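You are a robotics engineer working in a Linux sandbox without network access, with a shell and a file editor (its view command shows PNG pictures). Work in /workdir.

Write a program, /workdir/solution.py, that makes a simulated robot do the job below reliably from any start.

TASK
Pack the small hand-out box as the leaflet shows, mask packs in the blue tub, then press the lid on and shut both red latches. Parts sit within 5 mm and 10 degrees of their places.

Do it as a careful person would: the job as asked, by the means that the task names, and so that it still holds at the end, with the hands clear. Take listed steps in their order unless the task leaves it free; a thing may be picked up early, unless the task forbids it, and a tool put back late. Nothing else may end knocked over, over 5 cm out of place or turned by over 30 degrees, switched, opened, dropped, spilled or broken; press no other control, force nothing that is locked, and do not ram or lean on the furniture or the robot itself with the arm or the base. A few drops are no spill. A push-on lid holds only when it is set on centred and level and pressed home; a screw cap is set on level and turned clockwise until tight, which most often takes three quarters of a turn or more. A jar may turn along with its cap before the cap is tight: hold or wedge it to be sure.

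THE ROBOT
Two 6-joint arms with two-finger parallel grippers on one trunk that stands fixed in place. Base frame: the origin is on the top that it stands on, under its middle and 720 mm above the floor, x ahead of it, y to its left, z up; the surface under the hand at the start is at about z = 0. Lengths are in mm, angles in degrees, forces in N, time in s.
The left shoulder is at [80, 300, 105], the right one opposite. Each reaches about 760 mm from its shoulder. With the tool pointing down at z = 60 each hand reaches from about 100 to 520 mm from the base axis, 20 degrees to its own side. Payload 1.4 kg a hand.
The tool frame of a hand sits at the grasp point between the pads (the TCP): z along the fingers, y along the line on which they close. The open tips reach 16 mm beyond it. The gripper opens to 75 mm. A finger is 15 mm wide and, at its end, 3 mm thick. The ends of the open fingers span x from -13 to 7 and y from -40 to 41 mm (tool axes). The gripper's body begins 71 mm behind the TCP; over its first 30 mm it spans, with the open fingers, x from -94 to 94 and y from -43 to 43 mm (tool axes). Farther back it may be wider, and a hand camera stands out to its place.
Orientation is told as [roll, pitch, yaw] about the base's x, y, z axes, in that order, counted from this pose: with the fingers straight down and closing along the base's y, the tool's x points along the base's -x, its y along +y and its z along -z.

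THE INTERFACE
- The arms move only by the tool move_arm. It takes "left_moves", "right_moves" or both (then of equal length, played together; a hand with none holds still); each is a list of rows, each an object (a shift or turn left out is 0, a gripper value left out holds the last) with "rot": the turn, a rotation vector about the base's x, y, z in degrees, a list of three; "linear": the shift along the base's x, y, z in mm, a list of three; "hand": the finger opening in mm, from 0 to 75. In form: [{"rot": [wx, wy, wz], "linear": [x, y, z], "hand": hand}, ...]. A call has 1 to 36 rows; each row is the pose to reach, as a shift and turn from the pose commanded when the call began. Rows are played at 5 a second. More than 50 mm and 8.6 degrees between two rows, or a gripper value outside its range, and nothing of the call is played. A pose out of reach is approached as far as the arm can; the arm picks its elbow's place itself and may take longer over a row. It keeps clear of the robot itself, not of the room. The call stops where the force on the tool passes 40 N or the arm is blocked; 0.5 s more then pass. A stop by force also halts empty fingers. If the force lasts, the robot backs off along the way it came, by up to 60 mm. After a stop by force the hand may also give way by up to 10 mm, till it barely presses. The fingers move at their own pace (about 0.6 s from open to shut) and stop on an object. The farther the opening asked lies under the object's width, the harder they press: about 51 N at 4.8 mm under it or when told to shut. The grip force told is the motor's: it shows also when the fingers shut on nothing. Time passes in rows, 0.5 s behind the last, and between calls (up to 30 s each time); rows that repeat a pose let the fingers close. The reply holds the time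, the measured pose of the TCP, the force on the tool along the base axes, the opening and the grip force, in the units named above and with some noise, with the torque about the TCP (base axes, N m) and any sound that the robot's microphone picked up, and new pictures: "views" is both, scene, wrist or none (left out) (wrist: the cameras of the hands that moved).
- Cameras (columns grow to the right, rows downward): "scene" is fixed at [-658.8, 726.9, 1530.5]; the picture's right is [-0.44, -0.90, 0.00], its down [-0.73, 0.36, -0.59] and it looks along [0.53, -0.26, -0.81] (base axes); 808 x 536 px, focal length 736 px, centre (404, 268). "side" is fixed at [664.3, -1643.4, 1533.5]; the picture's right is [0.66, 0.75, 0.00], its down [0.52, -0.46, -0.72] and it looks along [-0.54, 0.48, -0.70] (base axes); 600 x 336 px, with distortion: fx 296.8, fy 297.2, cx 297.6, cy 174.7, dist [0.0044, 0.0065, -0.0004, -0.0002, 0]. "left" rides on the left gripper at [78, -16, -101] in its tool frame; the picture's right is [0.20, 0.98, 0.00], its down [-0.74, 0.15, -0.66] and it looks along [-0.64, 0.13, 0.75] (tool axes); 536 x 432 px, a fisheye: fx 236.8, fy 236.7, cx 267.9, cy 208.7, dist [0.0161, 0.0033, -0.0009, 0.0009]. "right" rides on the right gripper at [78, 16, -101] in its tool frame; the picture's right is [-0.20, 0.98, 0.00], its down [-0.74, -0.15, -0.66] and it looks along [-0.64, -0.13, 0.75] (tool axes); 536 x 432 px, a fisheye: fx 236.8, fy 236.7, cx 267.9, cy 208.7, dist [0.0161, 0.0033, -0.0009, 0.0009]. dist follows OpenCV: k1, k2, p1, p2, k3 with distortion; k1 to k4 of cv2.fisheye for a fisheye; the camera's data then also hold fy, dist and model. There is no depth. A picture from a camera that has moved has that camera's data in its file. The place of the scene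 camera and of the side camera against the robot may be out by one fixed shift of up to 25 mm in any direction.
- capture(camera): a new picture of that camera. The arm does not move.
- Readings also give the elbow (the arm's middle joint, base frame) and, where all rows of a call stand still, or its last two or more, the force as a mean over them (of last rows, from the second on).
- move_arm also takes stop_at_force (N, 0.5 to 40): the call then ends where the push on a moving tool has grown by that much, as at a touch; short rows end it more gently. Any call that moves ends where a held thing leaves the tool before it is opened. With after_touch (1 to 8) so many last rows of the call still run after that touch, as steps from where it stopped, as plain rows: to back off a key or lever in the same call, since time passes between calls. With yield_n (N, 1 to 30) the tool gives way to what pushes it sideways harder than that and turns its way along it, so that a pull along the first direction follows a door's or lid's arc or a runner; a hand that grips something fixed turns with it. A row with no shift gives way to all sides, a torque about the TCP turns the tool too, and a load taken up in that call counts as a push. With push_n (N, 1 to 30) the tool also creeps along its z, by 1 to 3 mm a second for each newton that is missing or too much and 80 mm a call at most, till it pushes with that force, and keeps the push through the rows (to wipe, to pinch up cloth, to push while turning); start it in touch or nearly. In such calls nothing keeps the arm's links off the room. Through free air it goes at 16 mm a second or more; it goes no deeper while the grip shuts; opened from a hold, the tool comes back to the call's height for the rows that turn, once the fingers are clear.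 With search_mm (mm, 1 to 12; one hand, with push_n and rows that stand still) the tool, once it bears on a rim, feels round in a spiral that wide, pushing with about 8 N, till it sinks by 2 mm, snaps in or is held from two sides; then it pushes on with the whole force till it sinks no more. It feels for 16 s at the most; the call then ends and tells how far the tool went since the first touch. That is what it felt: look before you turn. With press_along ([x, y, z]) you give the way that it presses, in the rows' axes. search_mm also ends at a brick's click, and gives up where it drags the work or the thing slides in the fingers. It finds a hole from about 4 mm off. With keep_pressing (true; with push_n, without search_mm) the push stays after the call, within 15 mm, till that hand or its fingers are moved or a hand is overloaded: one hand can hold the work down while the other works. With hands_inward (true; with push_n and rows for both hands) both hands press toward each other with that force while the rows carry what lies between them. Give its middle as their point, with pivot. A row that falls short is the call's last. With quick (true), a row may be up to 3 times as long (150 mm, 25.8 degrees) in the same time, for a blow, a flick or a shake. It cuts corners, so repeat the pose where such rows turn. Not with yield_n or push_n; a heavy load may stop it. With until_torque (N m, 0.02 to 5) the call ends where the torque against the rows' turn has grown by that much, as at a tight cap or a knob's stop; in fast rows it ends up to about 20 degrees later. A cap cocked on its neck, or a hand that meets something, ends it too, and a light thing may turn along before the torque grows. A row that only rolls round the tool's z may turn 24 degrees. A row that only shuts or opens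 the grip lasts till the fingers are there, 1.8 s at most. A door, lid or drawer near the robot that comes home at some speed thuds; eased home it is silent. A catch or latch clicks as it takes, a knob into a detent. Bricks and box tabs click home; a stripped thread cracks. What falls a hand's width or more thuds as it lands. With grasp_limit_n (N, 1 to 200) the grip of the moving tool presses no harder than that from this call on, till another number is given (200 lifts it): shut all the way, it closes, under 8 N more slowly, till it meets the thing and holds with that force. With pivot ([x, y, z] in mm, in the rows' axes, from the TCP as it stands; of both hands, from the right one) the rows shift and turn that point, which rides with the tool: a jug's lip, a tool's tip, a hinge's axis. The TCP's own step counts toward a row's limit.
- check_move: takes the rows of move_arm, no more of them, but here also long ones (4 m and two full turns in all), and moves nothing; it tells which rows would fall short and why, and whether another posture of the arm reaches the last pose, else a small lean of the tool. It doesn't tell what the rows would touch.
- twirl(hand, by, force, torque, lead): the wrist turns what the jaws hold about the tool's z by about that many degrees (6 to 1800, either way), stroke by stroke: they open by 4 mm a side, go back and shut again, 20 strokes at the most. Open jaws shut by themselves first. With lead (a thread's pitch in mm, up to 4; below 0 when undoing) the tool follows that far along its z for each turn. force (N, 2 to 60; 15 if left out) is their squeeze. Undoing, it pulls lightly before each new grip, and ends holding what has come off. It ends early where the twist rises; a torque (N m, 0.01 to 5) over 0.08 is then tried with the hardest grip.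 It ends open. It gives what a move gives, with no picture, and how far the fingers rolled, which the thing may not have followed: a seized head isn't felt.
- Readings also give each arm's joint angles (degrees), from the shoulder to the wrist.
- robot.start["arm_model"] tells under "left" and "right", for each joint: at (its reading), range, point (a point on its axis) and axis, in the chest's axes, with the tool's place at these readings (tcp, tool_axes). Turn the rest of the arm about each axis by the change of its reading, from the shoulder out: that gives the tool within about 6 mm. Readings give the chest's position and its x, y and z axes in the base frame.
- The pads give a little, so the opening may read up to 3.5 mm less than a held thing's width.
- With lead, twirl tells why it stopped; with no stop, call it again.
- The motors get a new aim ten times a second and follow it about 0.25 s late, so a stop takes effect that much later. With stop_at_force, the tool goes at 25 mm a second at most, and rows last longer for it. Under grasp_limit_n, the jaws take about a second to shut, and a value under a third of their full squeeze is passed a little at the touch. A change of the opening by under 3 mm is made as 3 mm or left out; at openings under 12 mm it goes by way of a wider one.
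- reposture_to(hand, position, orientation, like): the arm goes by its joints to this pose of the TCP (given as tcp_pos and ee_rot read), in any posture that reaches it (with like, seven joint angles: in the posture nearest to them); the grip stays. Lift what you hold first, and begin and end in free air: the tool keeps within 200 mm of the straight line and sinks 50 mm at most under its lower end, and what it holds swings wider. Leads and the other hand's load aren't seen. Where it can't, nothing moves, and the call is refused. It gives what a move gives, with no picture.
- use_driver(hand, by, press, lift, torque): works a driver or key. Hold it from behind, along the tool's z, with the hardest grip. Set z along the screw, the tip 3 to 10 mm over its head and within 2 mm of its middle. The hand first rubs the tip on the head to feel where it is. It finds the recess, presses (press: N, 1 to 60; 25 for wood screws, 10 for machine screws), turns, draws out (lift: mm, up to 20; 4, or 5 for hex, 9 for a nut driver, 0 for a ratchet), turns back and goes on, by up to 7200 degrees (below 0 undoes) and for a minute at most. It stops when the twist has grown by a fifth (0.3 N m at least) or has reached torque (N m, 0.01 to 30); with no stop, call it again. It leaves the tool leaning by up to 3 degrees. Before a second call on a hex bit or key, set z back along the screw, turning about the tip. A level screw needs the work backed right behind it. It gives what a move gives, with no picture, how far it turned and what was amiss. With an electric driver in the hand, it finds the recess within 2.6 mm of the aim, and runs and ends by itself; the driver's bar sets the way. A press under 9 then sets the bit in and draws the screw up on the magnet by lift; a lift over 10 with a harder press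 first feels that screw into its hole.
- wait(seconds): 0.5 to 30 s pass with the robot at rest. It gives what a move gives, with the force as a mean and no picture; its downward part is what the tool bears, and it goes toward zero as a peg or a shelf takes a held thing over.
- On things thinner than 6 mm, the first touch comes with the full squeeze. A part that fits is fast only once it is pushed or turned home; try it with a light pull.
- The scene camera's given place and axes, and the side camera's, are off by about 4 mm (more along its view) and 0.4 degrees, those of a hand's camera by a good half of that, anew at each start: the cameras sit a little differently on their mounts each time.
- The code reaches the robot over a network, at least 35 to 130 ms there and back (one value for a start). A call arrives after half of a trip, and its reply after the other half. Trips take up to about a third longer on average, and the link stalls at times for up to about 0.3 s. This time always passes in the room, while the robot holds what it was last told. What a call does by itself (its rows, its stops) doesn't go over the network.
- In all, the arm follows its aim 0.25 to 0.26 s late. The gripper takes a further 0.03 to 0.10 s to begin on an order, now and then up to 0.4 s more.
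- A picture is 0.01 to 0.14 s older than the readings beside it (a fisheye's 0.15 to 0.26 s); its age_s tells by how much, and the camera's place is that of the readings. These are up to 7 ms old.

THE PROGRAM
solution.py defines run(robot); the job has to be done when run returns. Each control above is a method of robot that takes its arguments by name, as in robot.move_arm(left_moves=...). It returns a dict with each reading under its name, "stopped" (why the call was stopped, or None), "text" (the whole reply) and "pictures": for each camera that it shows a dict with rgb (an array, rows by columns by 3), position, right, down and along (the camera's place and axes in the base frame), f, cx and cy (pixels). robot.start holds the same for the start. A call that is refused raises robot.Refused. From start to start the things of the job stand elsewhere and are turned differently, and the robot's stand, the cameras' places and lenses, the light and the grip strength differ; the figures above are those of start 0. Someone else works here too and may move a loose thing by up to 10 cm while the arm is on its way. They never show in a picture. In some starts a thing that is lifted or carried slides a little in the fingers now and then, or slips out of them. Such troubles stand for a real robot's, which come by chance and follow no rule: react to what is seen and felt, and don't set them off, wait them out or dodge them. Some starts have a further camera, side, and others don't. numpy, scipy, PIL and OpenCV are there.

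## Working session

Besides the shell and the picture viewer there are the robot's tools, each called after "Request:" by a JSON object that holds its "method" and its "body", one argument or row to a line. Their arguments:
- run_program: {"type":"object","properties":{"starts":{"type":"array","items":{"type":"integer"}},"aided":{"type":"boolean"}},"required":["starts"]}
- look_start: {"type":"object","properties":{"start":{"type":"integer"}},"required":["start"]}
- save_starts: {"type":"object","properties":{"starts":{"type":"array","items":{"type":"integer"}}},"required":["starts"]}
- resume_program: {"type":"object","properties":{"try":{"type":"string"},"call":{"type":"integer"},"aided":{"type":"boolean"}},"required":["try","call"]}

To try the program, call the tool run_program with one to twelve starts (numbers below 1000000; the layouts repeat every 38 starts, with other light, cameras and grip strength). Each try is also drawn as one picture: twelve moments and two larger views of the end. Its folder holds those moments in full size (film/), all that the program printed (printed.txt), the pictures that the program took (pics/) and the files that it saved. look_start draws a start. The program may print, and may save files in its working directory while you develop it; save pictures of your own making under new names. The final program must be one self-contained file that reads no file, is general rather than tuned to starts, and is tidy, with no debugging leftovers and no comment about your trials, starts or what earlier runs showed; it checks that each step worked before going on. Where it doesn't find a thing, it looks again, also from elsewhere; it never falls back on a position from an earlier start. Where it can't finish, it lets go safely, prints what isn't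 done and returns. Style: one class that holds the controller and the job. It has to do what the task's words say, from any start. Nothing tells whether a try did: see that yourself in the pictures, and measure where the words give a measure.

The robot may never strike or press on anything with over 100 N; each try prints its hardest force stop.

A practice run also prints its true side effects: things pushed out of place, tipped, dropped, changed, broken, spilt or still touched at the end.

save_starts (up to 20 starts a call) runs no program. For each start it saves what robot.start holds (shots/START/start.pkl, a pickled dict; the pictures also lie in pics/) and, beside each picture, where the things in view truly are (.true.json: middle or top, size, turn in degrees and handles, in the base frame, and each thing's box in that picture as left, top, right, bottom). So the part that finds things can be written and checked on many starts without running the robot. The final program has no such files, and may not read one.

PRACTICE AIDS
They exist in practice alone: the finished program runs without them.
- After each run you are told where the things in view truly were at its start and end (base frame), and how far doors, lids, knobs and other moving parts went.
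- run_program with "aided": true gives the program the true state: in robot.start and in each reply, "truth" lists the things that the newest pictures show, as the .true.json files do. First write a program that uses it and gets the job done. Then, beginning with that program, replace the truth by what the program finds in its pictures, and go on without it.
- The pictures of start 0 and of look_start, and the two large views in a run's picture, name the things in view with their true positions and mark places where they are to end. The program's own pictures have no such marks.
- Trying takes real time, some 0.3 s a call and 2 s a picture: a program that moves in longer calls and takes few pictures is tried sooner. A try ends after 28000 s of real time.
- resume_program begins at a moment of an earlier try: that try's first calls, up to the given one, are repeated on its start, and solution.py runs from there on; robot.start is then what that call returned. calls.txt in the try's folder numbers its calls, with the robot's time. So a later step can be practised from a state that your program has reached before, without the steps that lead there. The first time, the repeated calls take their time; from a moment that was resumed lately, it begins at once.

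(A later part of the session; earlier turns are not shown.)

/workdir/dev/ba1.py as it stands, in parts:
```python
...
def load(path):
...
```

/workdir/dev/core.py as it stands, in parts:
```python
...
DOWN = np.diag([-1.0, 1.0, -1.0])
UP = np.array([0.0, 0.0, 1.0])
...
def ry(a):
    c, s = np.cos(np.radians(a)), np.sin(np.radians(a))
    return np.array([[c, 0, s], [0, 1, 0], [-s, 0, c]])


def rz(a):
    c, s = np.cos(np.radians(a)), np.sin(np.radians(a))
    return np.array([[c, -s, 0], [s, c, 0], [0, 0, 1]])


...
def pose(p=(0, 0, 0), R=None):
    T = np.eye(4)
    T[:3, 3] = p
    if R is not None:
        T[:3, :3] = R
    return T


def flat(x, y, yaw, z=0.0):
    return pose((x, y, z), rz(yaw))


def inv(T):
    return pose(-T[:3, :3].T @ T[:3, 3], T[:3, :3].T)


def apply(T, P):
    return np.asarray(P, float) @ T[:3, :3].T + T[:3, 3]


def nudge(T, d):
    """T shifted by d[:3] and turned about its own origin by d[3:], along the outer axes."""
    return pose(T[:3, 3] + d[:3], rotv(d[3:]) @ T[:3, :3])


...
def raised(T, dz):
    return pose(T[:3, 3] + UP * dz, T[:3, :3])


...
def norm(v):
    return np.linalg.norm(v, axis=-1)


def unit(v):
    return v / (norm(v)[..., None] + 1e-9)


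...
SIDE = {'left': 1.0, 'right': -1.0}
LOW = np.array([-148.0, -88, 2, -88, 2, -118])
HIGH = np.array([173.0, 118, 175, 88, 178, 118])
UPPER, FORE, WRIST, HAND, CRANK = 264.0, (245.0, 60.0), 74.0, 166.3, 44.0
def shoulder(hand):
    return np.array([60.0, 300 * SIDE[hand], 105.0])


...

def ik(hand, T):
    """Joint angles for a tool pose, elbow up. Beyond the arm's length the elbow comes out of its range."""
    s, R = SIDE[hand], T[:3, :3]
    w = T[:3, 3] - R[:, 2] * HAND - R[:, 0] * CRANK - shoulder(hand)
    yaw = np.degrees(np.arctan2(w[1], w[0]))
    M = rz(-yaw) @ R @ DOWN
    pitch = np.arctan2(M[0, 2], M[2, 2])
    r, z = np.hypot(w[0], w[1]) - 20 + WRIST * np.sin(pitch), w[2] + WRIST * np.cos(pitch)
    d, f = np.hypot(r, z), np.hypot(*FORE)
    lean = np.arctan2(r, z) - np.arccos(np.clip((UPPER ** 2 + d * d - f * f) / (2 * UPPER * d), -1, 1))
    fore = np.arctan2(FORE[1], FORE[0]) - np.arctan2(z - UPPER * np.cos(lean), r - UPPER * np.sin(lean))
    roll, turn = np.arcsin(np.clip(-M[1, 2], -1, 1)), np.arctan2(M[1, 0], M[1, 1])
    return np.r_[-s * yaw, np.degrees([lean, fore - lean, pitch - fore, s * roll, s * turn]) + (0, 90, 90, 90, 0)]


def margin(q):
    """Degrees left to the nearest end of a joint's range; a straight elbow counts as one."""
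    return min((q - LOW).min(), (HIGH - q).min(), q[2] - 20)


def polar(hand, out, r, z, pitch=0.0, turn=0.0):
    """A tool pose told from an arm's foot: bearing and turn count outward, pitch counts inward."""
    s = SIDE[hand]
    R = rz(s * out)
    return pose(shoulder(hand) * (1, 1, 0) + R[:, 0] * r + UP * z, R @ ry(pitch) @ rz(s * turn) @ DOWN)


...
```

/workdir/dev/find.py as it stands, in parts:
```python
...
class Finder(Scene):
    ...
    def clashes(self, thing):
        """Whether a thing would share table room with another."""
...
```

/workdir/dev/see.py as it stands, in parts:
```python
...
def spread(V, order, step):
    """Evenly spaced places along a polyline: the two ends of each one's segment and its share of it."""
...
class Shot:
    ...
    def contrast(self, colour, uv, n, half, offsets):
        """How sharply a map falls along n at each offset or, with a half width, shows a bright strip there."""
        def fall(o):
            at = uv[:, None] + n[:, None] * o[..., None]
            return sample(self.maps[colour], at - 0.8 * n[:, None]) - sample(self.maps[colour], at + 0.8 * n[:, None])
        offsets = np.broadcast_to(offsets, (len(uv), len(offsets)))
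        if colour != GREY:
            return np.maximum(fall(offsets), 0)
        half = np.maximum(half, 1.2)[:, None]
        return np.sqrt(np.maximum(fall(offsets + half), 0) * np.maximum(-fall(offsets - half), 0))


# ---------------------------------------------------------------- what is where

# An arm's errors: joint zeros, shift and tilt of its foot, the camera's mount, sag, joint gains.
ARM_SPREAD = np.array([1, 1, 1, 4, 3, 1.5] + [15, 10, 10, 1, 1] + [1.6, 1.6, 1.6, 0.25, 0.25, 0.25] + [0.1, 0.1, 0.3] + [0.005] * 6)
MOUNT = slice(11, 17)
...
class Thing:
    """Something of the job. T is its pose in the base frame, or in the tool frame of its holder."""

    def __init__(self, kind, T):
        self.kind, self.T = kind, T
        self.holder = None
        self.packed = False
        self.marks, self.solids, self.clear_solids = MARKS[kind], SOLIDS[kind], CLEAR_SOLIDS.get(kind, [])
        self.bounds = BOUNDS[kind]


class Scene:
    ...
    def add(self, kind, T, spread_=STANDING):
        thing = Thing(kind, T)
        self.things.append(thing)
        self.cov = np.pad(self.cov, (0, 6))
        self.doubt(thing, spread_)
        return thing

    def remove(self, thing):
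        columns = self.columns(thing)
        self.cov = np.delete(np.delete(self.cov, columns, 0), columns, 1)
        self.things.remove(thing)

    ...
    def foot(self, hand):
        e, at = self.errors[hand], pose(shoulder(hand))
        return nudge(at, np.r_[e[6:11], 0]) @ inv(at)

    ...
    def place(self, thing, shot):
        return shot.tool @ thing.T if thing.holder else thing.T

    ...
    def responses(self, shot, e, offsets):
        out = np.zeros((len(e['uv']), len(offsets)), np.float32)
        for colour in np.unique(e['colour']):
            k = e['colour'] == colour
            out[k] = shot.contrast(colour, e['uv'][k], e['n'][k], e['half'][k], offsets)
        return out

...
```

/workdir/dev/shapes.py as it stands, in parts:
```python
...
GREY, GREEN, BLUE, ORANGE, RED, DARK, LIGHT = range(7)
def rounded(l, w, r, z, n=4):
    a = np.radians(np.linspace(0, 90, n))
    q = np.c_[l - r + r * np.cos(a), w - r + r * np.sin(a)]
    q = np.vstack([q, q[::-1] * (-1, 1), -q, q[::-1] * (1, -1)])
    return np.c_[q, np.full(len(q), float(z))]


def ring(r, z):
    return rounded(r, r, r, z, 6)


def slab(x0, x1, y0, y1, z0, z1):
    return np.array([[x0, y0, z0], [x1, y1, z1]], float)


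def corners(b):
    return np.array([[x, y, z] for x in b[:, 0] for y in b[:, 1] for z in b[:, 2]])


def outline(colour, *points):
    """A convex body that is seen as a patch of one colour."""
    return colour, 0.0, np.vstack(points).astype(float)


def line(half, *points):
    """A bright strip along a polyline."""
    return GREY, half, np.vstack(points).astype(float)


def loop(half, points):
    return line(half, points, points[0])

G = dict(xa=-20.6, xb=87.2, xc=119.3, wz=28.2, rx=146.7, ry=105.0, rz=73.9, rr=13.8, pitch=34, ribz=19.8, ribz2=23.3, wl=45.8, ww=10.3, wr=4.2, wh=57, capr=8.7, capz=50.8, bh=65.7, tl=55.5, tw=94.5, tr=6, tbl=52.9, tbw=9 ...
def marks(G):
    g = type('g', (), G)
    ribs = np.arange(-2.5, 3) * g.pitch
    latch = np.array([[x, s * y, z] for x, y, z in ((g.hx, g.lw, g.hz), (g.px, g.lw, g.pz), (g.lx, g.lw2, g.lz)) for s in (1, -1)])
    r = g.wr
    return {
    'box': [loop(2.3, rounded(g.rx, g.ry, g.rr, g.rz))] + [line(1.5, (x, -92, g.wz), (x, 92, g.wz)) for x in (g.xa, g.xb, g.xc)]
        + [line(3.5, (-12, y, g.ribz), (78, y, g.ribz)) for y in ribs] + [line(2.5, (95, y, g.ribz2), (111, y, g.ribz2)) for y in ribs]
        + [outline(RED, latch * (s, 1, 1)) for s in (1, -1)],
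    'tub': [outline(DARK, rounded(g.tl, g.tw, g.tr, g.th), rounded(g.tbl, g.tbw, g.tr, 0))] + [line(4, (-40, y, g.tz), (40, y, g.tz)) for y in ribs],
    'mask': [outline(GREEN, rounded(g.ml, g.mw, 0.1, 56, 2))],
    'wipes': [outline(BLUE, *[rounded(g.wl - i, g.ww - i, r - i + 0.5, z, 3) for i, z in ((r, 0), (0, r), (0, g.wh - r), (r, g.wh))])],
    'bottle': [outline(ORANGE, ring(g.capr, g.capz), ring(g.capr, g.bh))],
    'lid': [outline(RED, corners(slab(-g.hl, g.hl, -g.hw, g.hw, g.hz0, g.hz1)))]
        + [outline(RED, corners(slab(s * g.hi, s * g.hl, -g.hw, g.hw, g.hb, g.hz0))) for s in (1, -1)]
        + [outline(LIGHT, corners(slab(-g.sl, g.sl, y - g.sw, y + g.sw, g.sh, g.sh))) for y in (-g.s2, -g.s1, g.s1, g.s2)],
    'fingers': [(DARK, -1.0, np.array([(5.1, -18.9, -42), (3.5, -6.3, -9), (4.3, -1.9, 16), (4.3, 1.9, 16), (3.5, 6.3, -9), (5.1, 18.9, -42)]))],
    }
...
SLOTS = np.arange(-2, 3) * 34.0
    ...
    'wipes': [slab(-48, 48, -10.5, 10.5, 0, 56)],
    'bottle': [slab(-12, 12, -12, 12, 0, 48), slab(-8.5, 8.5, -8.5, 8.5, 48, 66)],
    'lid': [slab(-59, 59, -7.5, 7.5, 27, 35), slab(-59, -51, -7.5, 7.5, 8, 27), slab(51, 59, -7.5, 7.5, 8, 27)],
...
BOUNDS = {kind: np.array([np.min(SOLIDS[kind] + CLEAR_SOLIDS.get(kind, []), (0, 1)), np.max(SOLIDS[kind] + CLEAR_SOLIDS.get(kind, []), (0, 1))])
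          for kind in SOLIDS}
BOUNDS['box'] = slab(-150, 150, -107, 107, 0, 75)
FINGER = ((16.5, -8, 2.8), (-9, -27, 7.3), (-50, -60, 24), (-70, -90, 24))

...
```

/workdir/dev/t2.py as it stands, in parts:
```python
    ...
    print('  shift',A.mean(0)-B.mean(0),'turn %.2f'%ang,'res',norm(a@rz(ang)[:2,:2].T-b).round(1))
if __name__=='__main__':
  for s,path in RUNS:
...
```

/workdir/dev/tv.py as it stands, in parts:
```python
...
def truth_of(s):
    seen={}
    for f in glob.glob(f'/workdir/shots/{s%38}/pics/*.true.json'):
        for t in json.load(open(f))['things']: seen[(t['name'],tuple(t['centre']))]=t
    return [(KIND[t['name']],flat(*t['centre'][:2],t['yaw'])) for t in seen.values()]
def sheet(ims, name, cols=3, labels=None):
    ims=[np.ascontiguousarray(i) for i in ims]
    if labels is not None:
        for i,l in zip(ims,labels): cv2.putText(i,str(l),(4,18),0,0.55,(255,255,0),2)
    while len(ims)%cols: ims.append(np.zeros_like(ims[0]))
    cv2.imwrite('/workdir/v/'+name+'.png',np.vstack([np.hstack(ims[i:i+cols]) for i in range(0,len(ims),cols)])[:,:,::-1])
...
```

View /workdir/v/a.png

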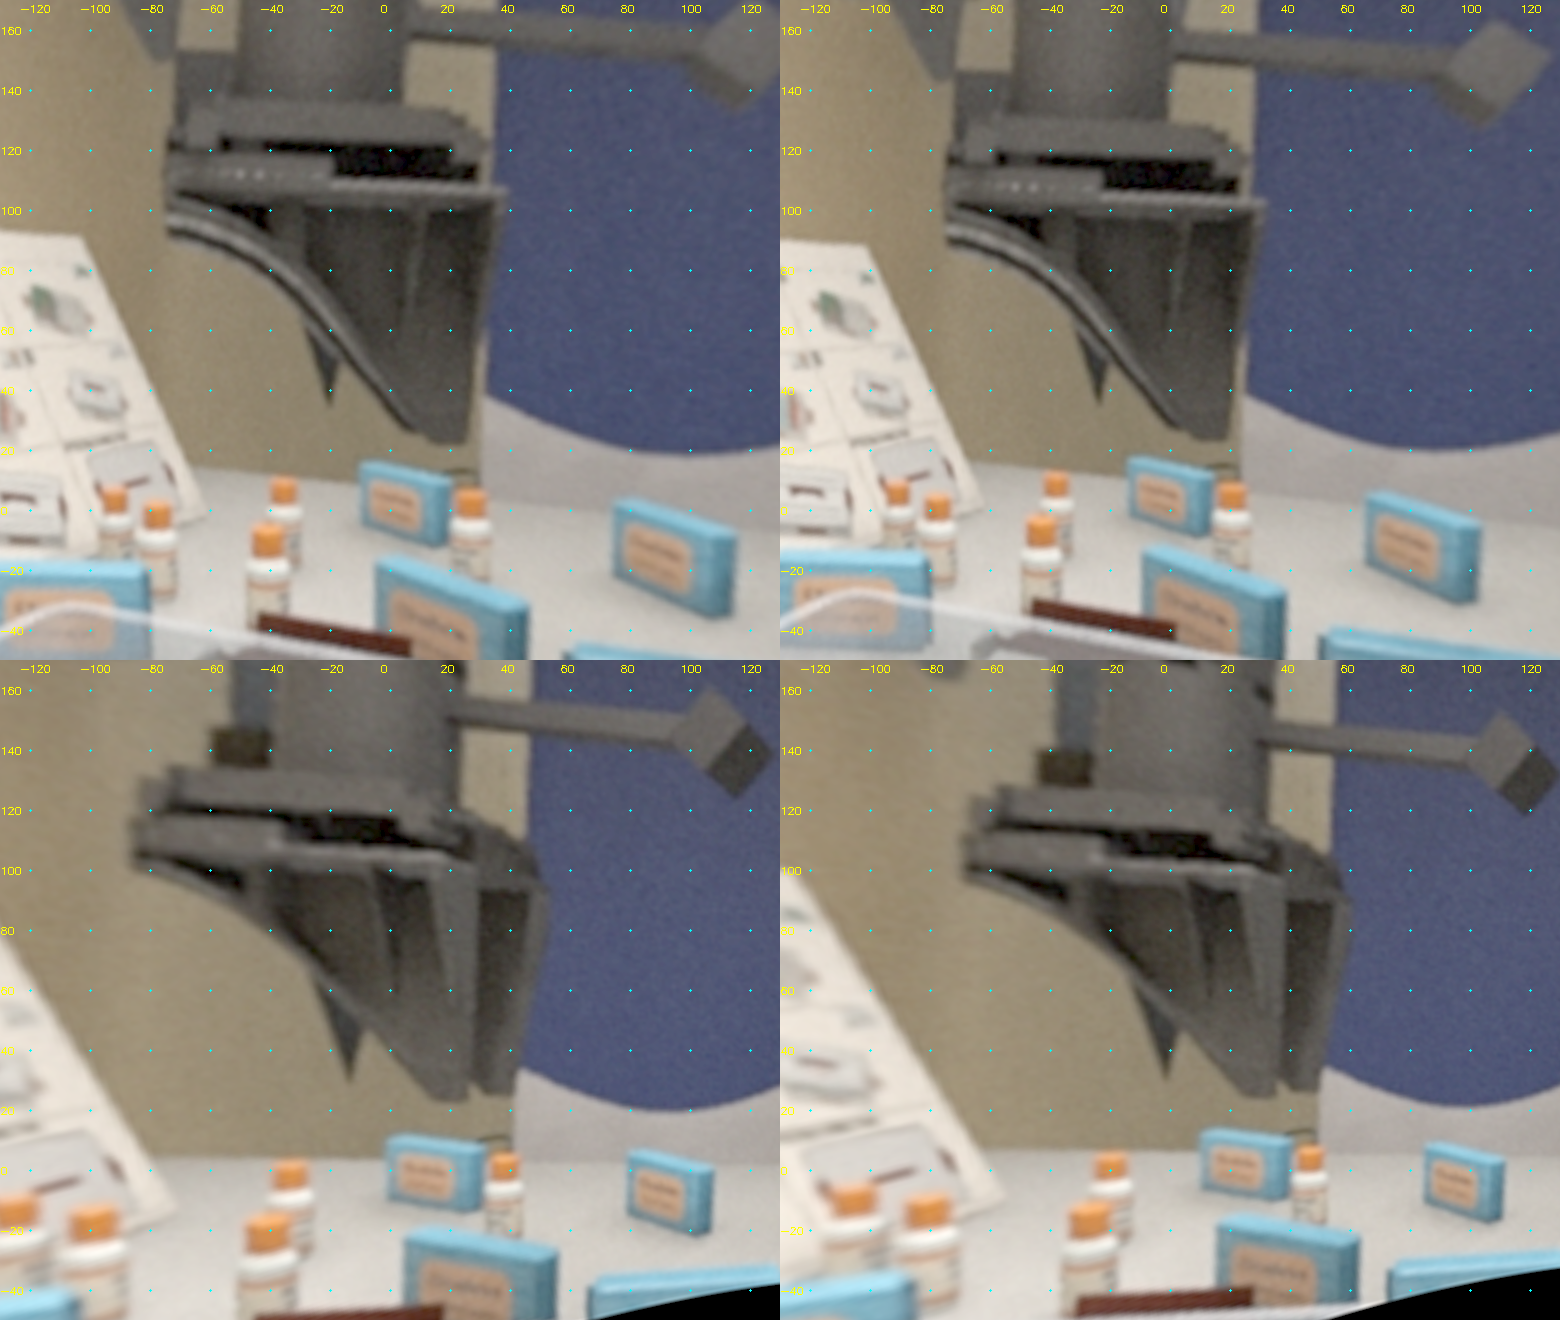

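```bash
cd /workdir/dev; python3 - <<'E'
s=open('core.py').read()
old=s[s.index("def ik(hand, T):"):s.index("def polar(")]
new='''def ik(hand, T):
    """Joint angles for one or many tool poses, elbow up. Beyond the arm's length the elbow comes out straight."""
    s, R = SIDE[hand], T[..., :3, :3]
    x, y, z = np.moveaxis(T[..., :3, 3] - R[..., 2] * HAND - R[..., 0] * CRANK - shoulder(hand), -1, 0)
    yaw, M = np.arctan2(y, x), R * np.diag(DOWN)
    ahead = np.cos(yaw) * M[..., 0, 2] + np.sin(yaw) * M[..., 1, 2]
    across = np.cos(yaw)[..., None] * M[..., 1, :] - np.sin(yaw)[..., None] * M[..., 0, :]
    pitch = np.arctan2(ahead, M[..., 2, 2])
    r, z = np.hypot(x, y) - 20 + WRIST * np.sin(pitch), z + WRIST * np.cos(pitch)
    d, f = np.hypot(r, z), np.hypot(*FORE)
    lean = np.arctan2(r, z) - np.arccos(np.clip((UPPER ** 2 + d * d - f * f) / (2 * UPPER * d), -1, 1))
    fore = np.arctan2(FORE[1], FORE[0]) - np.arctan2(z - UPPER * np.cos(lean), r - UPPER * np.sin(lean))
    roll, turn = np.arcsin(np.clip(-across[..., 2], -1, 1)), np.arctan2(across[..., 0], across[..., 1])
    return np.degrees(np.stack([-s * yaw, lean, fore - lean, pitch - fore, s * roll, s * turn], -1)) + (0, 0, 90, 90, 90, 0)


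def margin(q):
    """Degrees left to the nearest end of a joint's range."""
    return np.minimum(q - LOW, HIGH - q).min(-1)


'''
s=s.replace(old,new).replace("LOW = np.array([-148.0, -88, 2, -88, 2, -118])","LOW = np.array([-148.0, -88, 12, -88, 2, -118])")
s=s.replace('''    return pose(T[:3, 3] + UP * dz, T[:3, :3])''','''    return pose(UP * dz) @ T''')
open('core.py','w').write(s)

s=open('shapes.py').read()
s=s.replace("FINGER = ((16.5, -8, 2.8), (-9, -27, 7.3), (-50, -60, 24), (-70, -90, 24))","# A finger's sections: place along the tool, back edge, thickness.\nFINGER = ((16.5, -10, 2.8), (-9, -31, 7), (-38, -65, 18), (-54, -94, 24))")
s=s.replace("""    'mask': [outline(GREEN, rounded(g.ml, g.mw, 0.1, 56, 2))],""","""    'mask': [outline(GREEN, rounded(g.ml, g.mw, 0.1, 56, 2))] + [outline(BLUE, corners(slab(-g.ma, g.ma, y, y, g.mb, g.mc))) for y in (-9, 9)]
        + [outline(GREEN, corners(slab(-g.md, g.md, y, y, g.me, g.mf))) for y in (-9, 9)],""")
s=s.replace("""(r, g.wh))])],""","""(r, g.wh))])]
        + [outline(ORANGE, rounded(g.wa, g.wb, 6, y, 3)[:, [0, 2, 1]] + (0, 0, g.wc)) for y in (-10.5, 10.5)],""")
s=s.replace("""ring(g.capr, g.bh))],""","""ring(g.capr, g.bh))] + [loop(1.8, ring(13, z), ORANGE) for z in (g.ba, g.bb)],""")
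s=s.replace("G = dict(","G = dict(ma=23, mb=21, mc=43, md=49, me=1, mf=14, wa=30, wb=16.5, wc=28, ba=5.5, bb=31.5, ")
s=s.replace('''def loop(half, points):
    return line(half, points, points[0])''','''def loop(half, points, colour=GREY):
    return (colour,) + line(half, points, points[0])[1:]''')
s=s.replace("""'bottle': [slab(-12, 12, -12, 12, 0, 48), slab(-8.5, 8.5, -8.5, 8.5, 48, 66)]""","""'bottle': [slab(-12, 12, -12, 12, 0, 45), slab(-8.5, 8.5, -8.5, 8.5, 45, 66)]""")
open('shapes.py','w').write(s)

s=open('see.py').read()
old=s[s.index("        offsets = np.broadcast_to(offsets, (len(uv)"):s.index("# ---------------------------------------------------------------- what is where")]
new='''        offsets = np.broadcast_to(offsets, (len(uv), len(offsets)))
        if half.max() <= 0:
            return np.maximum(fall(offsets), 0)
        half = np.maximum(half, 1.2)[:, None]
        return np.sqrt(np.maximum(fall(offsets + half), 0) * np.maximum(-fall(offsets - half), 0))


'''
s=s.replace(old,new)
s=s.replace("""        for colour in np.unique(e['colour']):
            k = e['colour'] == colour
""","""        for colour, strip in set(zip(e['colour'], e['half'] > 0)):
            k = (e['colour'] == colour) & ((e['half'] > 0) == strip)
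""")
s=s.replace("ARM_SPREAD = np.array([1, 1, 1, 4, 3, 1.5] + [15, 10, 10, 1, 1] + [1.6, 1.6, 1.6, 0.25, 0.25, 0.25] + [0.1, 0.1, 0.3] + [0.005] * 6)",
"ARM_SPREAD = np.array([1, 1, 1.2, 4, 3, 2.5] + [15, 10, 10, 0.7, 0.8] + [2.6, 2.6, 2.6, 0.25, 0.25, 0.25] + [0.1, 0.1, 0.35] + [0.006] * 6)")
open('see.py','w').write(s)
E
cat > plan.py <<'E'
from find import *

# ---------------------------------------------------------------- planning

LIFT = 92.0
# How far each kind goes straight down into its place.
ENTRY = {'tub': 50.0, 'mask': 46.0, 'wipes': 30.0, 'bottle': 30.0, 'lid': 14.0}
# The camera mast and the arms' feet.
FIXTURES = [slab(-52, 52, -52, 52, 0, 95), slab(-90, 25, -25, 25, 0, 700)] + [
    b + (60, y, 0) for y in (-300, 300) for b in (slab(-40, 40, -105, 105, 0, 22), slab(-50, 55, -55, 55, 0, 150))]


class Grip:
    """A way to take a thing: the tool's pose in the thing's frame and the thickness between the pads."""

    def __init__(self, at, yaw, tilt, thickness, cost, reach=0.0):
        self.G = pose(at, rz(yaw) @ ry(tilt) @ DOWN) @ pose((0, 0, -reach))
        self.thickness, self.cost = thickness, cost + (tilt / 30) ** 2


def grips(kind):
    tilts = np.arange(-42, 43, 7)
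    if kind == 'bottle':
        return [Grip((0, 0, 58), 0, t, 17.5, 0, 7) for t in tilts]
    if kind == 'lid':
        return [Grip((x, 0, 31), 0, t, 15, abs(x) / 15, 3) for t in tilts for x in (0, -15, 15, -30, 30)]
    if kind == 'tub':
        return ([Grip((54, y, 37), 90, t, 3, 0.5 + abs(y) / 40, 6) for t in tilts for y in np.arange(-75, 76, 15)]
                + [Grip((x, 93, 37), 0, t, 3, 2 + abs(x) / 40, 6) for t in tilts for x in (0, -18, 18, -35, 35)])
    thickness = 2 * BOUNDS[kind][1, 1]
    return [Grip((x, 0, 47), 0, t, thickness, (x / 25) ** 2, 5) for t in tilts for x in (0, -17, 17, -32, 32)]


def turns(kind):
    """The turns that leave a thing looking the same."""
    return np.array([flat(0, 0, a) for a in range(0, 360, 15 if kind == 'bottle' else 180)])


def hand_points(width):
    """Points on the hand, each with the room that it wants."""
    along, back, thick = np.array(FINGER).T
    points = []
    for z in (16.5, 10, 4, -2, -9, -16, -23, -30, -38, -46, -54, -70):
        b, t = np.interp(-z, -along, back), np.interp(-z, -along, thick)
        points += [(x, s * (width / 2 + y), z, max(0, -z / 14 - 1)) for x in np.linspace(7, b, 2 + int((7 - b) / 14))
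                   for s in (1, -1) for y in ((0, t) if x in (7, b) else (t,))]
    points += [(x, y, -78, 8) for x in (-90, -65, -40, -15, 5) for y in (-40, 0, 40)]
    points += [(80, y, -103, 22) for y in (-14, 14)] + [(35, 0, -108, 20)] + [(-44, 0, z, 48) for z in (-120, -165)]
    return np.array(points, float)


def thing_points(thing, T):
    """Points round the bottom and the top of a thing at T."""
    low, high = thing.bounds
    V = corners(np.array([low, high if thing.kind != 'lid' else high * (1, 1, 0.3)]))
    parts = [spread(V, np.array([0, 2, 6, 4, 0]) + k, 14.0) for k in (0, 1)]
    P = np.vstack([V] + [V[a] + (V[b] - V[a]) * f for a, b, f in parts])
    return np.c_[apply(T, P), np.zeros(len(P))]


class Room:
    """Everything that stands on the table, as upright prisms."""

    def __init__(self, placed, extra=()):
        self.prisms = []
        for solids, T in [(FIXTURES + list(extra), np.eye(4))] + [(t.solids + t.clear_solids, T) for t, T in placed]:
            axis = T[:3, np.argmin(np.abs(T[2, :2]) + (0, 0.2))]
            R = rz(np.degrees(np.arctan2(axis[1], axis[0])))
            for solid in solids:
                P = apply(T, corners(solid)) @ R
                self.prisms.append((R[:2, :2], (P.max(0) + P.min(0))[:2] / 2, np.ptp(P, axis=0)[:2] / 2, P[:, 2].max()))

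    def clearance(self, Ts, points, enough=12.0):
        """For each pose, the least room that the points riding on it have."""
        P = np.einsum('nij,pj->npi', Ts[:, :3, :3], points[:, :3]) + Ts[:, None, :3, 3]
        low = P[..., 2] - points[:, 3]
        out, lowest, span = np.minimum(low.min(1) + 1, enough), low.min(1), (norm(points[:, :3]) + points[:, 3]).max()
        for R, middle, half, top in self.prisms:
            near = np.flatnonzero((lowest < top + enough) & (np.max(np.abs(Ts[:, :2, 3] @ R - middle) - half, 1) < span + enough))
            i, j = np.nonzero(low[near] < top + enough)
            if len(i):
                aside = np.abs(P[near[i], j, :2] @ R - middle) - half
                np.minimum.at(out, near[i], np.maximum(np.maximum(aside[:, 0], aside[:, 1]) - points[j, 3], low[near[i], j] - top))
        return out


def leaflet_depth(Ts, points):
    """How deep the points come into the region where the leaflet stands."""
    P = np.einsum('nij,pj->npi', Ts[:, :3, :3], points[:, :3]) + Ts[:, None, :3, 3]
    return np.max(np.minimum(P[..., 0] + points[:, 3] - 550 - 0.4 * P[..., 2], 200 - P[..., 1]), 1).clip(0)


class Planner(Finder):
    """A scene that can also work out how to carry its things."""

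    def room(self, *without):
        return Room([(t, t.T) for t in self.things if not t.holder and t not in without])

    def slack(self, hand, Ts):
        return margin(ik(hand, inv(self.foot(hand)) @ Ts) - self.errors[hand][:6])

    def eased(self, hand, T):
        """T, with the tool pitched outward as far as the wrist needs it."""
        axis = unit(np.cross(T[:3, 3] - shoulder(hand), UP))
        tries = np.array([nudge(T, np.r_[0, 0, 0, a * axis]) for a in range(0, 44, 2)])
        return tries[np.argmax(np.minimum(self.slack(hand, tries), 4))]

    def visit_costs(self, hand, Ts, room, width, straight):
        """What it costs to come down to each of the tool poses; infinite where the arm can't."""
        shape, Ts = Ts.shape[:-2], Ts.reshape(-1, 4, 4)
        q = ik(hand, inv(self.foot(hand)) @ Ts) - self.errors[hand][:6]
        slack = np.minimum(margin(q), self.slack(hand, raised(Ts, straight)))
        cost, k = np.full(len(Ts), np.inf), (slack > 2) & (np.abs(q[:, 0]) < 112)
        if k.any():
            points = hand_points(width)
            clear = room.clearance(Ts[k], points)
            cost[k] = np.where(clear > 1.2, 6 / clear.clip(1) + 4 / slack[k] + (np.maximum(55 - q[k, 2], 0) / 20) ** 2
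                               + (q[k, 5] / 130) ** 4 + leaflet_depth(Ts[k], points) / 12, np.inf)
        return cost.reshape(shape)

    def options(self, hand, kind, places, room, gap_, straight, use=None):
        """For each place and grip: the cost of the best of the like turns, and that turn."""
        all_grips, S = grips(kind), turns(kind)
        use = np.arange(len(all_grips)) if use is None else use
        Ts = np.array(places)[:, None, None] @ S[None, None] @ np.array([all_grips[i].G for i in use])[None, :, None]
        cost = np.full((len(places), len(all_grips), len(S)), np.inf)
        cost[:, use] = self.visit_costs(hand, Ts, room, all_grips[0].thickness + 2 * gap_, straight)
        return cost.min(2), S[cost.argmin(2)]

    def takes(self, hand, thing, T=None, use=None):
        """The options of taking a thing, their costs with the grips' own."""
        T = thing.T if T is None else T
        others = [(t, t.T) for t in self.things if not t.holder and t is not thing]
        room = Room(others + [(thing, T)] * (thing.kind in ('tub', 'lid')))
        cost, S = self.options(hand, thing.kind, [T], room, OPEN[thing.kind], 30, use)
        return cost[0] + [g.cost for g in grips(thing.kind)], S[0]

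    def puts(self, hand, thing, places, use=None):
        return self.options(hand, thing.kind, places, self.room(thing), RELEASE, ENTRY[thing.kind], use)

    def direct(self, things, places):
        """The cheapest way to carry one of the things to one of the places: cost, hand, thing, turn, grip, place, turn."""
        best = (np.inf,)
        for hand in SIDE:
            put, S = self.puts(hand, things[0], places)
            use = np.flatnonzero(np.isfinite(put).any(0))
            for thing in things if len(use) else []:
                take, S0 = self.takes(hand, thing, use=use)
                p, g = np.unravel_index(np.argmin(put + take), put.shape)
                if put[p, g] + take[g] < best[0]:
                    best = put[p, g] + take[g], hand, thing, S0[g], grips(thing.kind)[g], p, S[p, g]
        return best

    def free_spots(self, thing):
        """Poses on the table where a thing can be stood with room around it."""
        yaws = {'bottle': [0], 'tub': range(0, 180, 20), 'lid': range(0, 180, 20)}.get(thing.kind, range(0, 180, 30))
        spots = np.array([flat(x, y, a) for x in range(130, 540, 40) for y in range(-400, 580, 40) for a in yaws])
        points = thing_points(thing, np.eye(4))
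        points = np.vstack([points, points * (0.5, 0.5, 1, 1)])
        spots = spots[leaflet_depth(spots, points) == 0]
        points[:, 2] = 30
        solid = [(Thing('block', np.eye(4), t.bounds), t.T) for t in self.things if not t.holder and t is not thing]
        room = Room([(t, t.T) for t in self.things if not t.holder and t is not thing] + solid)
        room.prisms = [prism[:3] + (99,) for prism in room.prisms]
        return spots[room.clearance(spots, points, 30) > 22]

    def relay(self, thing, places):
        """The cheapest first leg of a way over a free spot of the table, told like a direct way, with the spot for a place."""
        spots, kind = self.free_spots(thing), thing.kind
        if not len(spots):
            return (np.inf,)
        spots = spots[np.argsort(norm(spots[:, :2, 3] - places[0][:2, 3]) + 0.3 * norm(spots[:, :2, 3] - thing.T[:2, 3]))]
        spots = spots[:400:max(1, min(len(spots), 400) // 120)]
        room, onward = self.room(thing), np.full(len(spots), np.inf)
        for hand in SIDE:
            put = self.puts(hand, thing, places)[0].min(0) + [g.cost for g in grips(kind)]
            use = [g for g in np.argsort(put)[:8] if put[g] < np.inf]
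            if use:
                onward = np.minimum(onward, (self.options(hand, kind, spots, room, OPEN[kind], 30, use)[0] + put).min(1))
        best, onward = (np.inf,), np.minimum(onward, 25 + norm(spots[:, :2, 3] - places[0][:2, 3]) / 30)
        for hand in SIDE:
            take, S0 = self.takes(hand, thing)
            use = [g for g in np.argsort(take)[:10] if take[g] < np.inf]
            if use:
                put, S = self.options(hand, kind, spots, room, OPEN[kind], 20, use)
                total = put + take + onward[:, None]
                p, g = np.unravel_index(np.argmin(total), total.shape)
                if total[p, g] < best[0]:
                    best = total[p, g], hand, thing, S0[g], grips(kind)[g], spots[p], S[p, g]
        return best


OPEN = {'tub': 10.0, 'mask': 7.0, 'wipes': 7.0, 'bottle': 7.0, 'lid': 9.0}
RELEASE = 3.0
E
python3 - <<'E'
s=open('/workdir/dev/see.py').read()
s=s.replace("""    def __init__(self, kind, T):
        self.kind, self.T = kind, T""","""    def __init__(self, kind, T, bounds=None):
        self.kind, self.T = kind, T
        if bounds is not None:
            self.solids, self.clear_solids = [bounds], []
            return""")
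open('/workdir/dev/see.py','w').write(s)
E
cat > t3.py <<'E'
from tv import *
from plan import *
start=pickle.load(open('../shots/0/start.pkl','rb'))
def sim(s,seed=0,verbose=True):
    rng=np.random.default_rng(s+100*seed); sc=Planner(start)
    for h in SIDE: sc.errors[h][3]=rng.normal()*2.5
    for k,T in truth_of(s): sc.add(k,T)
    box=[t for t in sc.things if t.kind=='box'][0]
    for _ in range(200):
        lid=sc.add('lid',flat(rng.uniform(540,650),rng.uniform(350,650),rng.uniform(0,180)))
        if not sc.clashes(lid): break
        sc.remove(lid)
    out=[]
    for kind in ('tub','mask','wipes','bottle','lid'):
        places={'tub':[flat(-79,0,0,4)],'mask':[flat(-79,y,0,7) for y in SLOTS],'wipes':[flat(33.3,y,0,4) for y in SLOTS],'bottle':[flat(103.2,y,0,4) for y in SLOTS],'lid':[flat(0,0,0,70)]}[kind]
        places=[box.T@p for p in places]; todo=[t for t in sc.things if t.kind==kind]; o=kind[0]+':'; n=0
        while todo and n<12:
            n+=1; d=sc.direct(todo,places)
            if d[0]>12:
                r=min((sc.relay(t,places) for t in sorted(todo,key=lambda t:norm(t.T[:2,3]-box.T[:2,3]))[:2]),key=lambda r:r[0])
                if r[0]+3<d[0]: r[2].T=r[5]; o+=' ~%s%.0f'%(r[1][0],r[0]); continue
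            if d[0]==np.inf: o+=' FAIL%d(take %s put %s)'%(len(todo),[any(np.isfinite(sc.takes(h,t)[0]).any() for h in SIDE) for t in todo],[bool(np.isfinite(sc.puts(h,todo[0],places)[0]).any()) for h in SIDE]); break
            d[2].T=places.pop(d[5]); todo.remove(d[2]); o+=' %s%.0f'%(d[1][0].upper(),d[0])
        for t in todo: t.T=places.pop()
        out.append(o)
    return out
if __name__=='__main__':
    for s in eval(sys.argv[1]):
        t0=time.time(); o=sim(s); print(s,'%.0fs'%(time.time()-t0),' | '.join(o),flush=True)
E
export OMP_NUM_THREADS=1; (python3 t3.py 'range(0,38,2)' > o1.txt &  python3 t3.py 'range(1,38,2)' > o2.txt; wait); cat o1.txt o2.txt | sort -n
```

```text
0 15s t: ~l36 ~l35 ~l35 ~l35 ~l35 ~l35 ~l35 ~l35 ~l35 ~l35 ~l35 ~l35 | m: L1 L1 L2 L2 L3 | w: L2 L2 R4 R4 L6 | b: L2 L2 L3 ~r3 L2 | l: FAIL1(take [False] put [True, True])
1 3s t: FAIL1(take [False] put [True, True]) | m: L1 L1 L2 L2 L2 | w: R2 L2 R2 R3 ~r4 L2 | b: R2 R2 R3 R3 | l: L4
2 4s t: L8 | m: L1 L2 L2 L4 ~l5 L2 | w: R1 R2 R3 R3 R3 | b: R2 R2 R2 R2 | l: FAIL1(take [False] put [True, True])
3 3s t: L6 | m: L1 L1 L2 L6 FAIL1(take [False] put [True, True]) | w: R1 R2 R3 R3 ~r7 R3 | b: R2 R2 R2 R2 | l: L4
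4 4s t: FAIL1(take [False] put [True, False]) | m: L2 L2 L2 L2 L2 | w: R1 R2 R2 R3 FAIL1(take [False] put [True, True]) | b: R2 R2 R2 L2 | l: FAIL1(take [False] put [True, True])
5 2s t: R8 | m: L2 L2 L2 L3 ~l5 R2 | w: R1 R2 R3 R3 R3 | b: R2 R2 R2 R2 | l: L3
6 2s t: FAIL1(take [True] put [True, True]) | m: L1 L1 L2 L2 L3 | w: R1 L2 R3 R3 R4 | b: R2 R2 R2 R2 | l: L3
7 3s t: FAIL1(take [True] put [False, True]) | m: L1 L2 L2 L2 L3 | w: L1 L2 R3 R4 L4 | b: L2 R3 L3 R3 | l: L3
8 2s t: ~l12 L4 | m: L2 L2 L2 L2 L4 | w: R2 R2 R3 R3 R4 | b: R2 R2 R2 L2 | l: L7
9 4s t: ~l8 L4 | m: L2 L2 L2 L2 R2 | w: R1 R1 R2 R3 R3 | b: R2 R2 R2 R3 | l: FAIL1(take [False] put [True, True])
10 2s t: L5 | m: L2 L2 L2 L2 L3 | w: R2 L2 R3 R3 R4 | b: L2 L2 R2 R2 | l: L4
11 3s t: L4 | m: L1 L1 L2 L2 L3 | w: R2 R2 R3 R3 L7 | b: L2 R2 L2 L3 | l: FAIL1(take [False] put [True, True])
12 3s t: FAIL1(take [False] put [True, True]) | m: L1 L1 L2 L2 L2 | w: R1 R2 R3 R3 ~r4 L2 | b: L2 R2 R2 R2 | l: L3
13 9s t: ~l54 ~r46 ~r46 ~r46 ~r46 ~r46 ~r46 ~r46 ~r46 ~r46 ~r46 ~r46 | m: L1 L1 L2 L2 L3 | w: L2 L2 R4 R4 L5 | b: L2 R2 R2 R3 | l: L3
14 5s t: L7 | m: L1 L2 L2 FAIL2(take [False, False] put [True, False]) | w: L2 L2 R8 ~r4 L2 ~r5 L2 | b: L2 L2 R3 L3 | l: FAIL1(take [False] put [True, False])
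15 4s t: L8 | m: L2 L2 L2 L2 L2 | w: R2 R2 R3 R4 ~r4 L3 | b: L2 L2 L4 R4 | l: FAIL1(take [False] put [True, True])
16 3s t: L8 | m: L2 L2 L2 L2 L3 | w: R2 R2 R3 R3 R4 | b: L2 R2 R2 R2 | l: FAIL1(take [False] put [True, True])
17 3s t: FAIL1(take [True] put [True, True]) | m: L1 L2 L2 L2 ~l4 L2 | w: R1 R1 R2 R3 R3 | b: R2 R2 R2 R3 | l: L3
18 3s t: ~l20 L7 | m: R2 L2 L2 L3 ~l4 R2 | w: R1 R1 R2 R4 ~r8 R2 | b: R2 R2 R3 R3 | l: L3
19 4s t: L7 | m: L2 L2 L2 L3 L3 | w: R2 R2 R3 R3 R3 | b: L2 L2 R2 R2 | l: FAIL1(take [False] put [True, True])
20 2s t: L5 | m: L2 L2 L2 L2 L3 | w: L2 R2 R4 R4 ~r9 L3 | b: L2 R2 R2 R2 | l: L3
21 2s t: L7 | m: L2 L2 L2 L5 L8 | w: L1 L2 R3 R4 L6 | b: L2 R2 R2 L2 | l: L4
22 3s t: FAIL1(take [True] put [False, True]) | m: L2 L2 L2 L2 L3 | w: R1 R2 R2 R2 R3 | b: R2 R2 R2 R2 | l: L4
23 2s t: L7 | m: L2 L2 L2 L2 L3 | w: L2 R3 R3 L4 R8 | b: L2 L2 R2 R2 | l: L7
24 11s t: ~l38 ~l37 ~l37 ~l37 ~l37 ~l37 ~l37 ~l37 ~l37 ~l37 ~l37 ~l37 | m: L1 L1 L2 L2 L2 | w: R1 R2 R2 R3 L5 | b: L2 R2 R2 R2 | l: FAIL1(take [False] put [True, True])
25 3s t: ~l10 L6 | m: R2 L2 L2 L3 ~l4 R2 | w: R1 R2 R2 R3 R3 | b: R2 R2 R2 R3 | l: L3
26 2s t: L7 | m: L2 L2 L2 L2 L3 | w: R2 R2 R3 R3 R4 | b: R2 R2 R2 R2 | l: L3
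27 2s t: L4 | m: L1 L2 L3 L3 L4 | w: L2 L2 L4 R4 R9 | b: L2 L2 R2 R2 | l: L2
28 2s t: L8 | m: L2 L2 L2 L2 L2 | w: R2 R2 R3 R4 R4 | b: R2 R2 R2 L2 | l: L5
29 2s t: ~l11 L9 | m: L1 L1 L2 L2 L3 | w: R2 L2 R3 R3 R7 | b: R2 R2 R2 R3 | l: L3
30 2s t: L5 | m: L1 L1 L2 L2 L2 | w: R1 R2 R2 R3 R3 | b: L2 R2 R2 R2 | l: L4
31 4s t: FAIL1(take [False] put [True, True]) | m: L1 L2 L2 L2 L3 | w: R1 R2 R3 R3 R4 | b: R2 R2 R2 R2 | l: FAIL1(take [False] put [True, True])
32 5s t: ~l35 ~r12 R5 | m: L1 L1 L2 L2 FAIL1(take [False] put [True, True]) | w: L2 R2 R3 R4 L5 | b: L2 R3 L3 R3 | l: FAIL1(take [False] put [True, True])
33 4s t: FAIL1(take [True] put [True, False]) | m: L2 L2 L2 L2 L3 | w: L2 R3 R3 L7 ~r4 L2 | b: L2 R2 R2 L12 | l: FAIL1(take [False] put [True, True])
34 3s t: ~l9 L5 | m: L2 R2 L2 L2 L4 | w: R1 R1 R2 R2 R3 | b: R2 R2 R3 R8 | l: L5
35 4s t: L8 | m: L1 L2 L2 L2 ~l5 L2 | w: L1 R2 R3 R4 ~r4 L2 | b: R2 R2 R2 R2 | l: FAIL1(take [False] put [True, True])
36 3s t: FAIL1(take [True] put [True, True]) | m: L1 L2 L2 L2 L3 | w: R1 R2 R3 R3 R3 | b: R2 R2 R2 R2 | l: FAIL1(take [False] put [True, True])
37 9s t: ~l36 ~l36 ~l36 ~l36 ~l36 ~l36 ~l36 ~l36 ~l36 ~l36 ~l36 ~l36 | m: L1 L2 L2 L2 L2 | w: R1 R2 R3 R3 R4 | b: R2 R2 R2 R2 | l: L3
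```

```bash
cd /workdir/dev; cat >> tv.py <<'E'
COL={'box':(120,120,120),'tub':(20,60,110),'mask':(40,170,80),'wipes':(60,150,230),'bottle':(240,130,30),'lid':(200,30,30)}
def topview(things,k=0.42,pts=None,label=''):
    im=np.full((int(860*k),int(1560*k),3),245,np.uint8); f=lambda P:np.round(np.c_[830-P[:,1],790-P[:,0]]*k*16).astype(np.int32)
    for kind,T in things:
        for b in SOLIDS[kind]+CLEAR_SOLIDS.get(kind,[]): cv2.polylines(im,[cv2.convexHull(f(apply(T,corners(b))))],True,COL[kind],1,cv2.LINE_AA,4)
    for y in (-300,0,300): cv2.circle(im,tuple(f(np.array([[60*(y!=0),y]]))[0]),int(50*k*16),(0,0,0),1,cv2.LINE_AA,4)
    for y in (-300,300):
        for r in (450,550): cv2.circle(im,tuple(f(np.array([[60,y]]))[0]),int(r*k*16),(210,210,210),1,cv2.LINE_AA,4)
    if pts is not None:
        for p in f(pts): cv2.circle(im,tuple(p),12,(255,0,255),-1,cv2.LINE_AA,4)
    cv2.putText(im,str(label),(4,18),0,0.6,(0,0,0),2)
    return im
E
cat > a.py <<'E'
from tv import *
sheet([topview(truth_of(s),label=s) for s in (0,1,4,6,7,12,13,14,17,22,24,31,33,36,37)],'a',3)
E
python3 a.py
```

```text
(no output)
```

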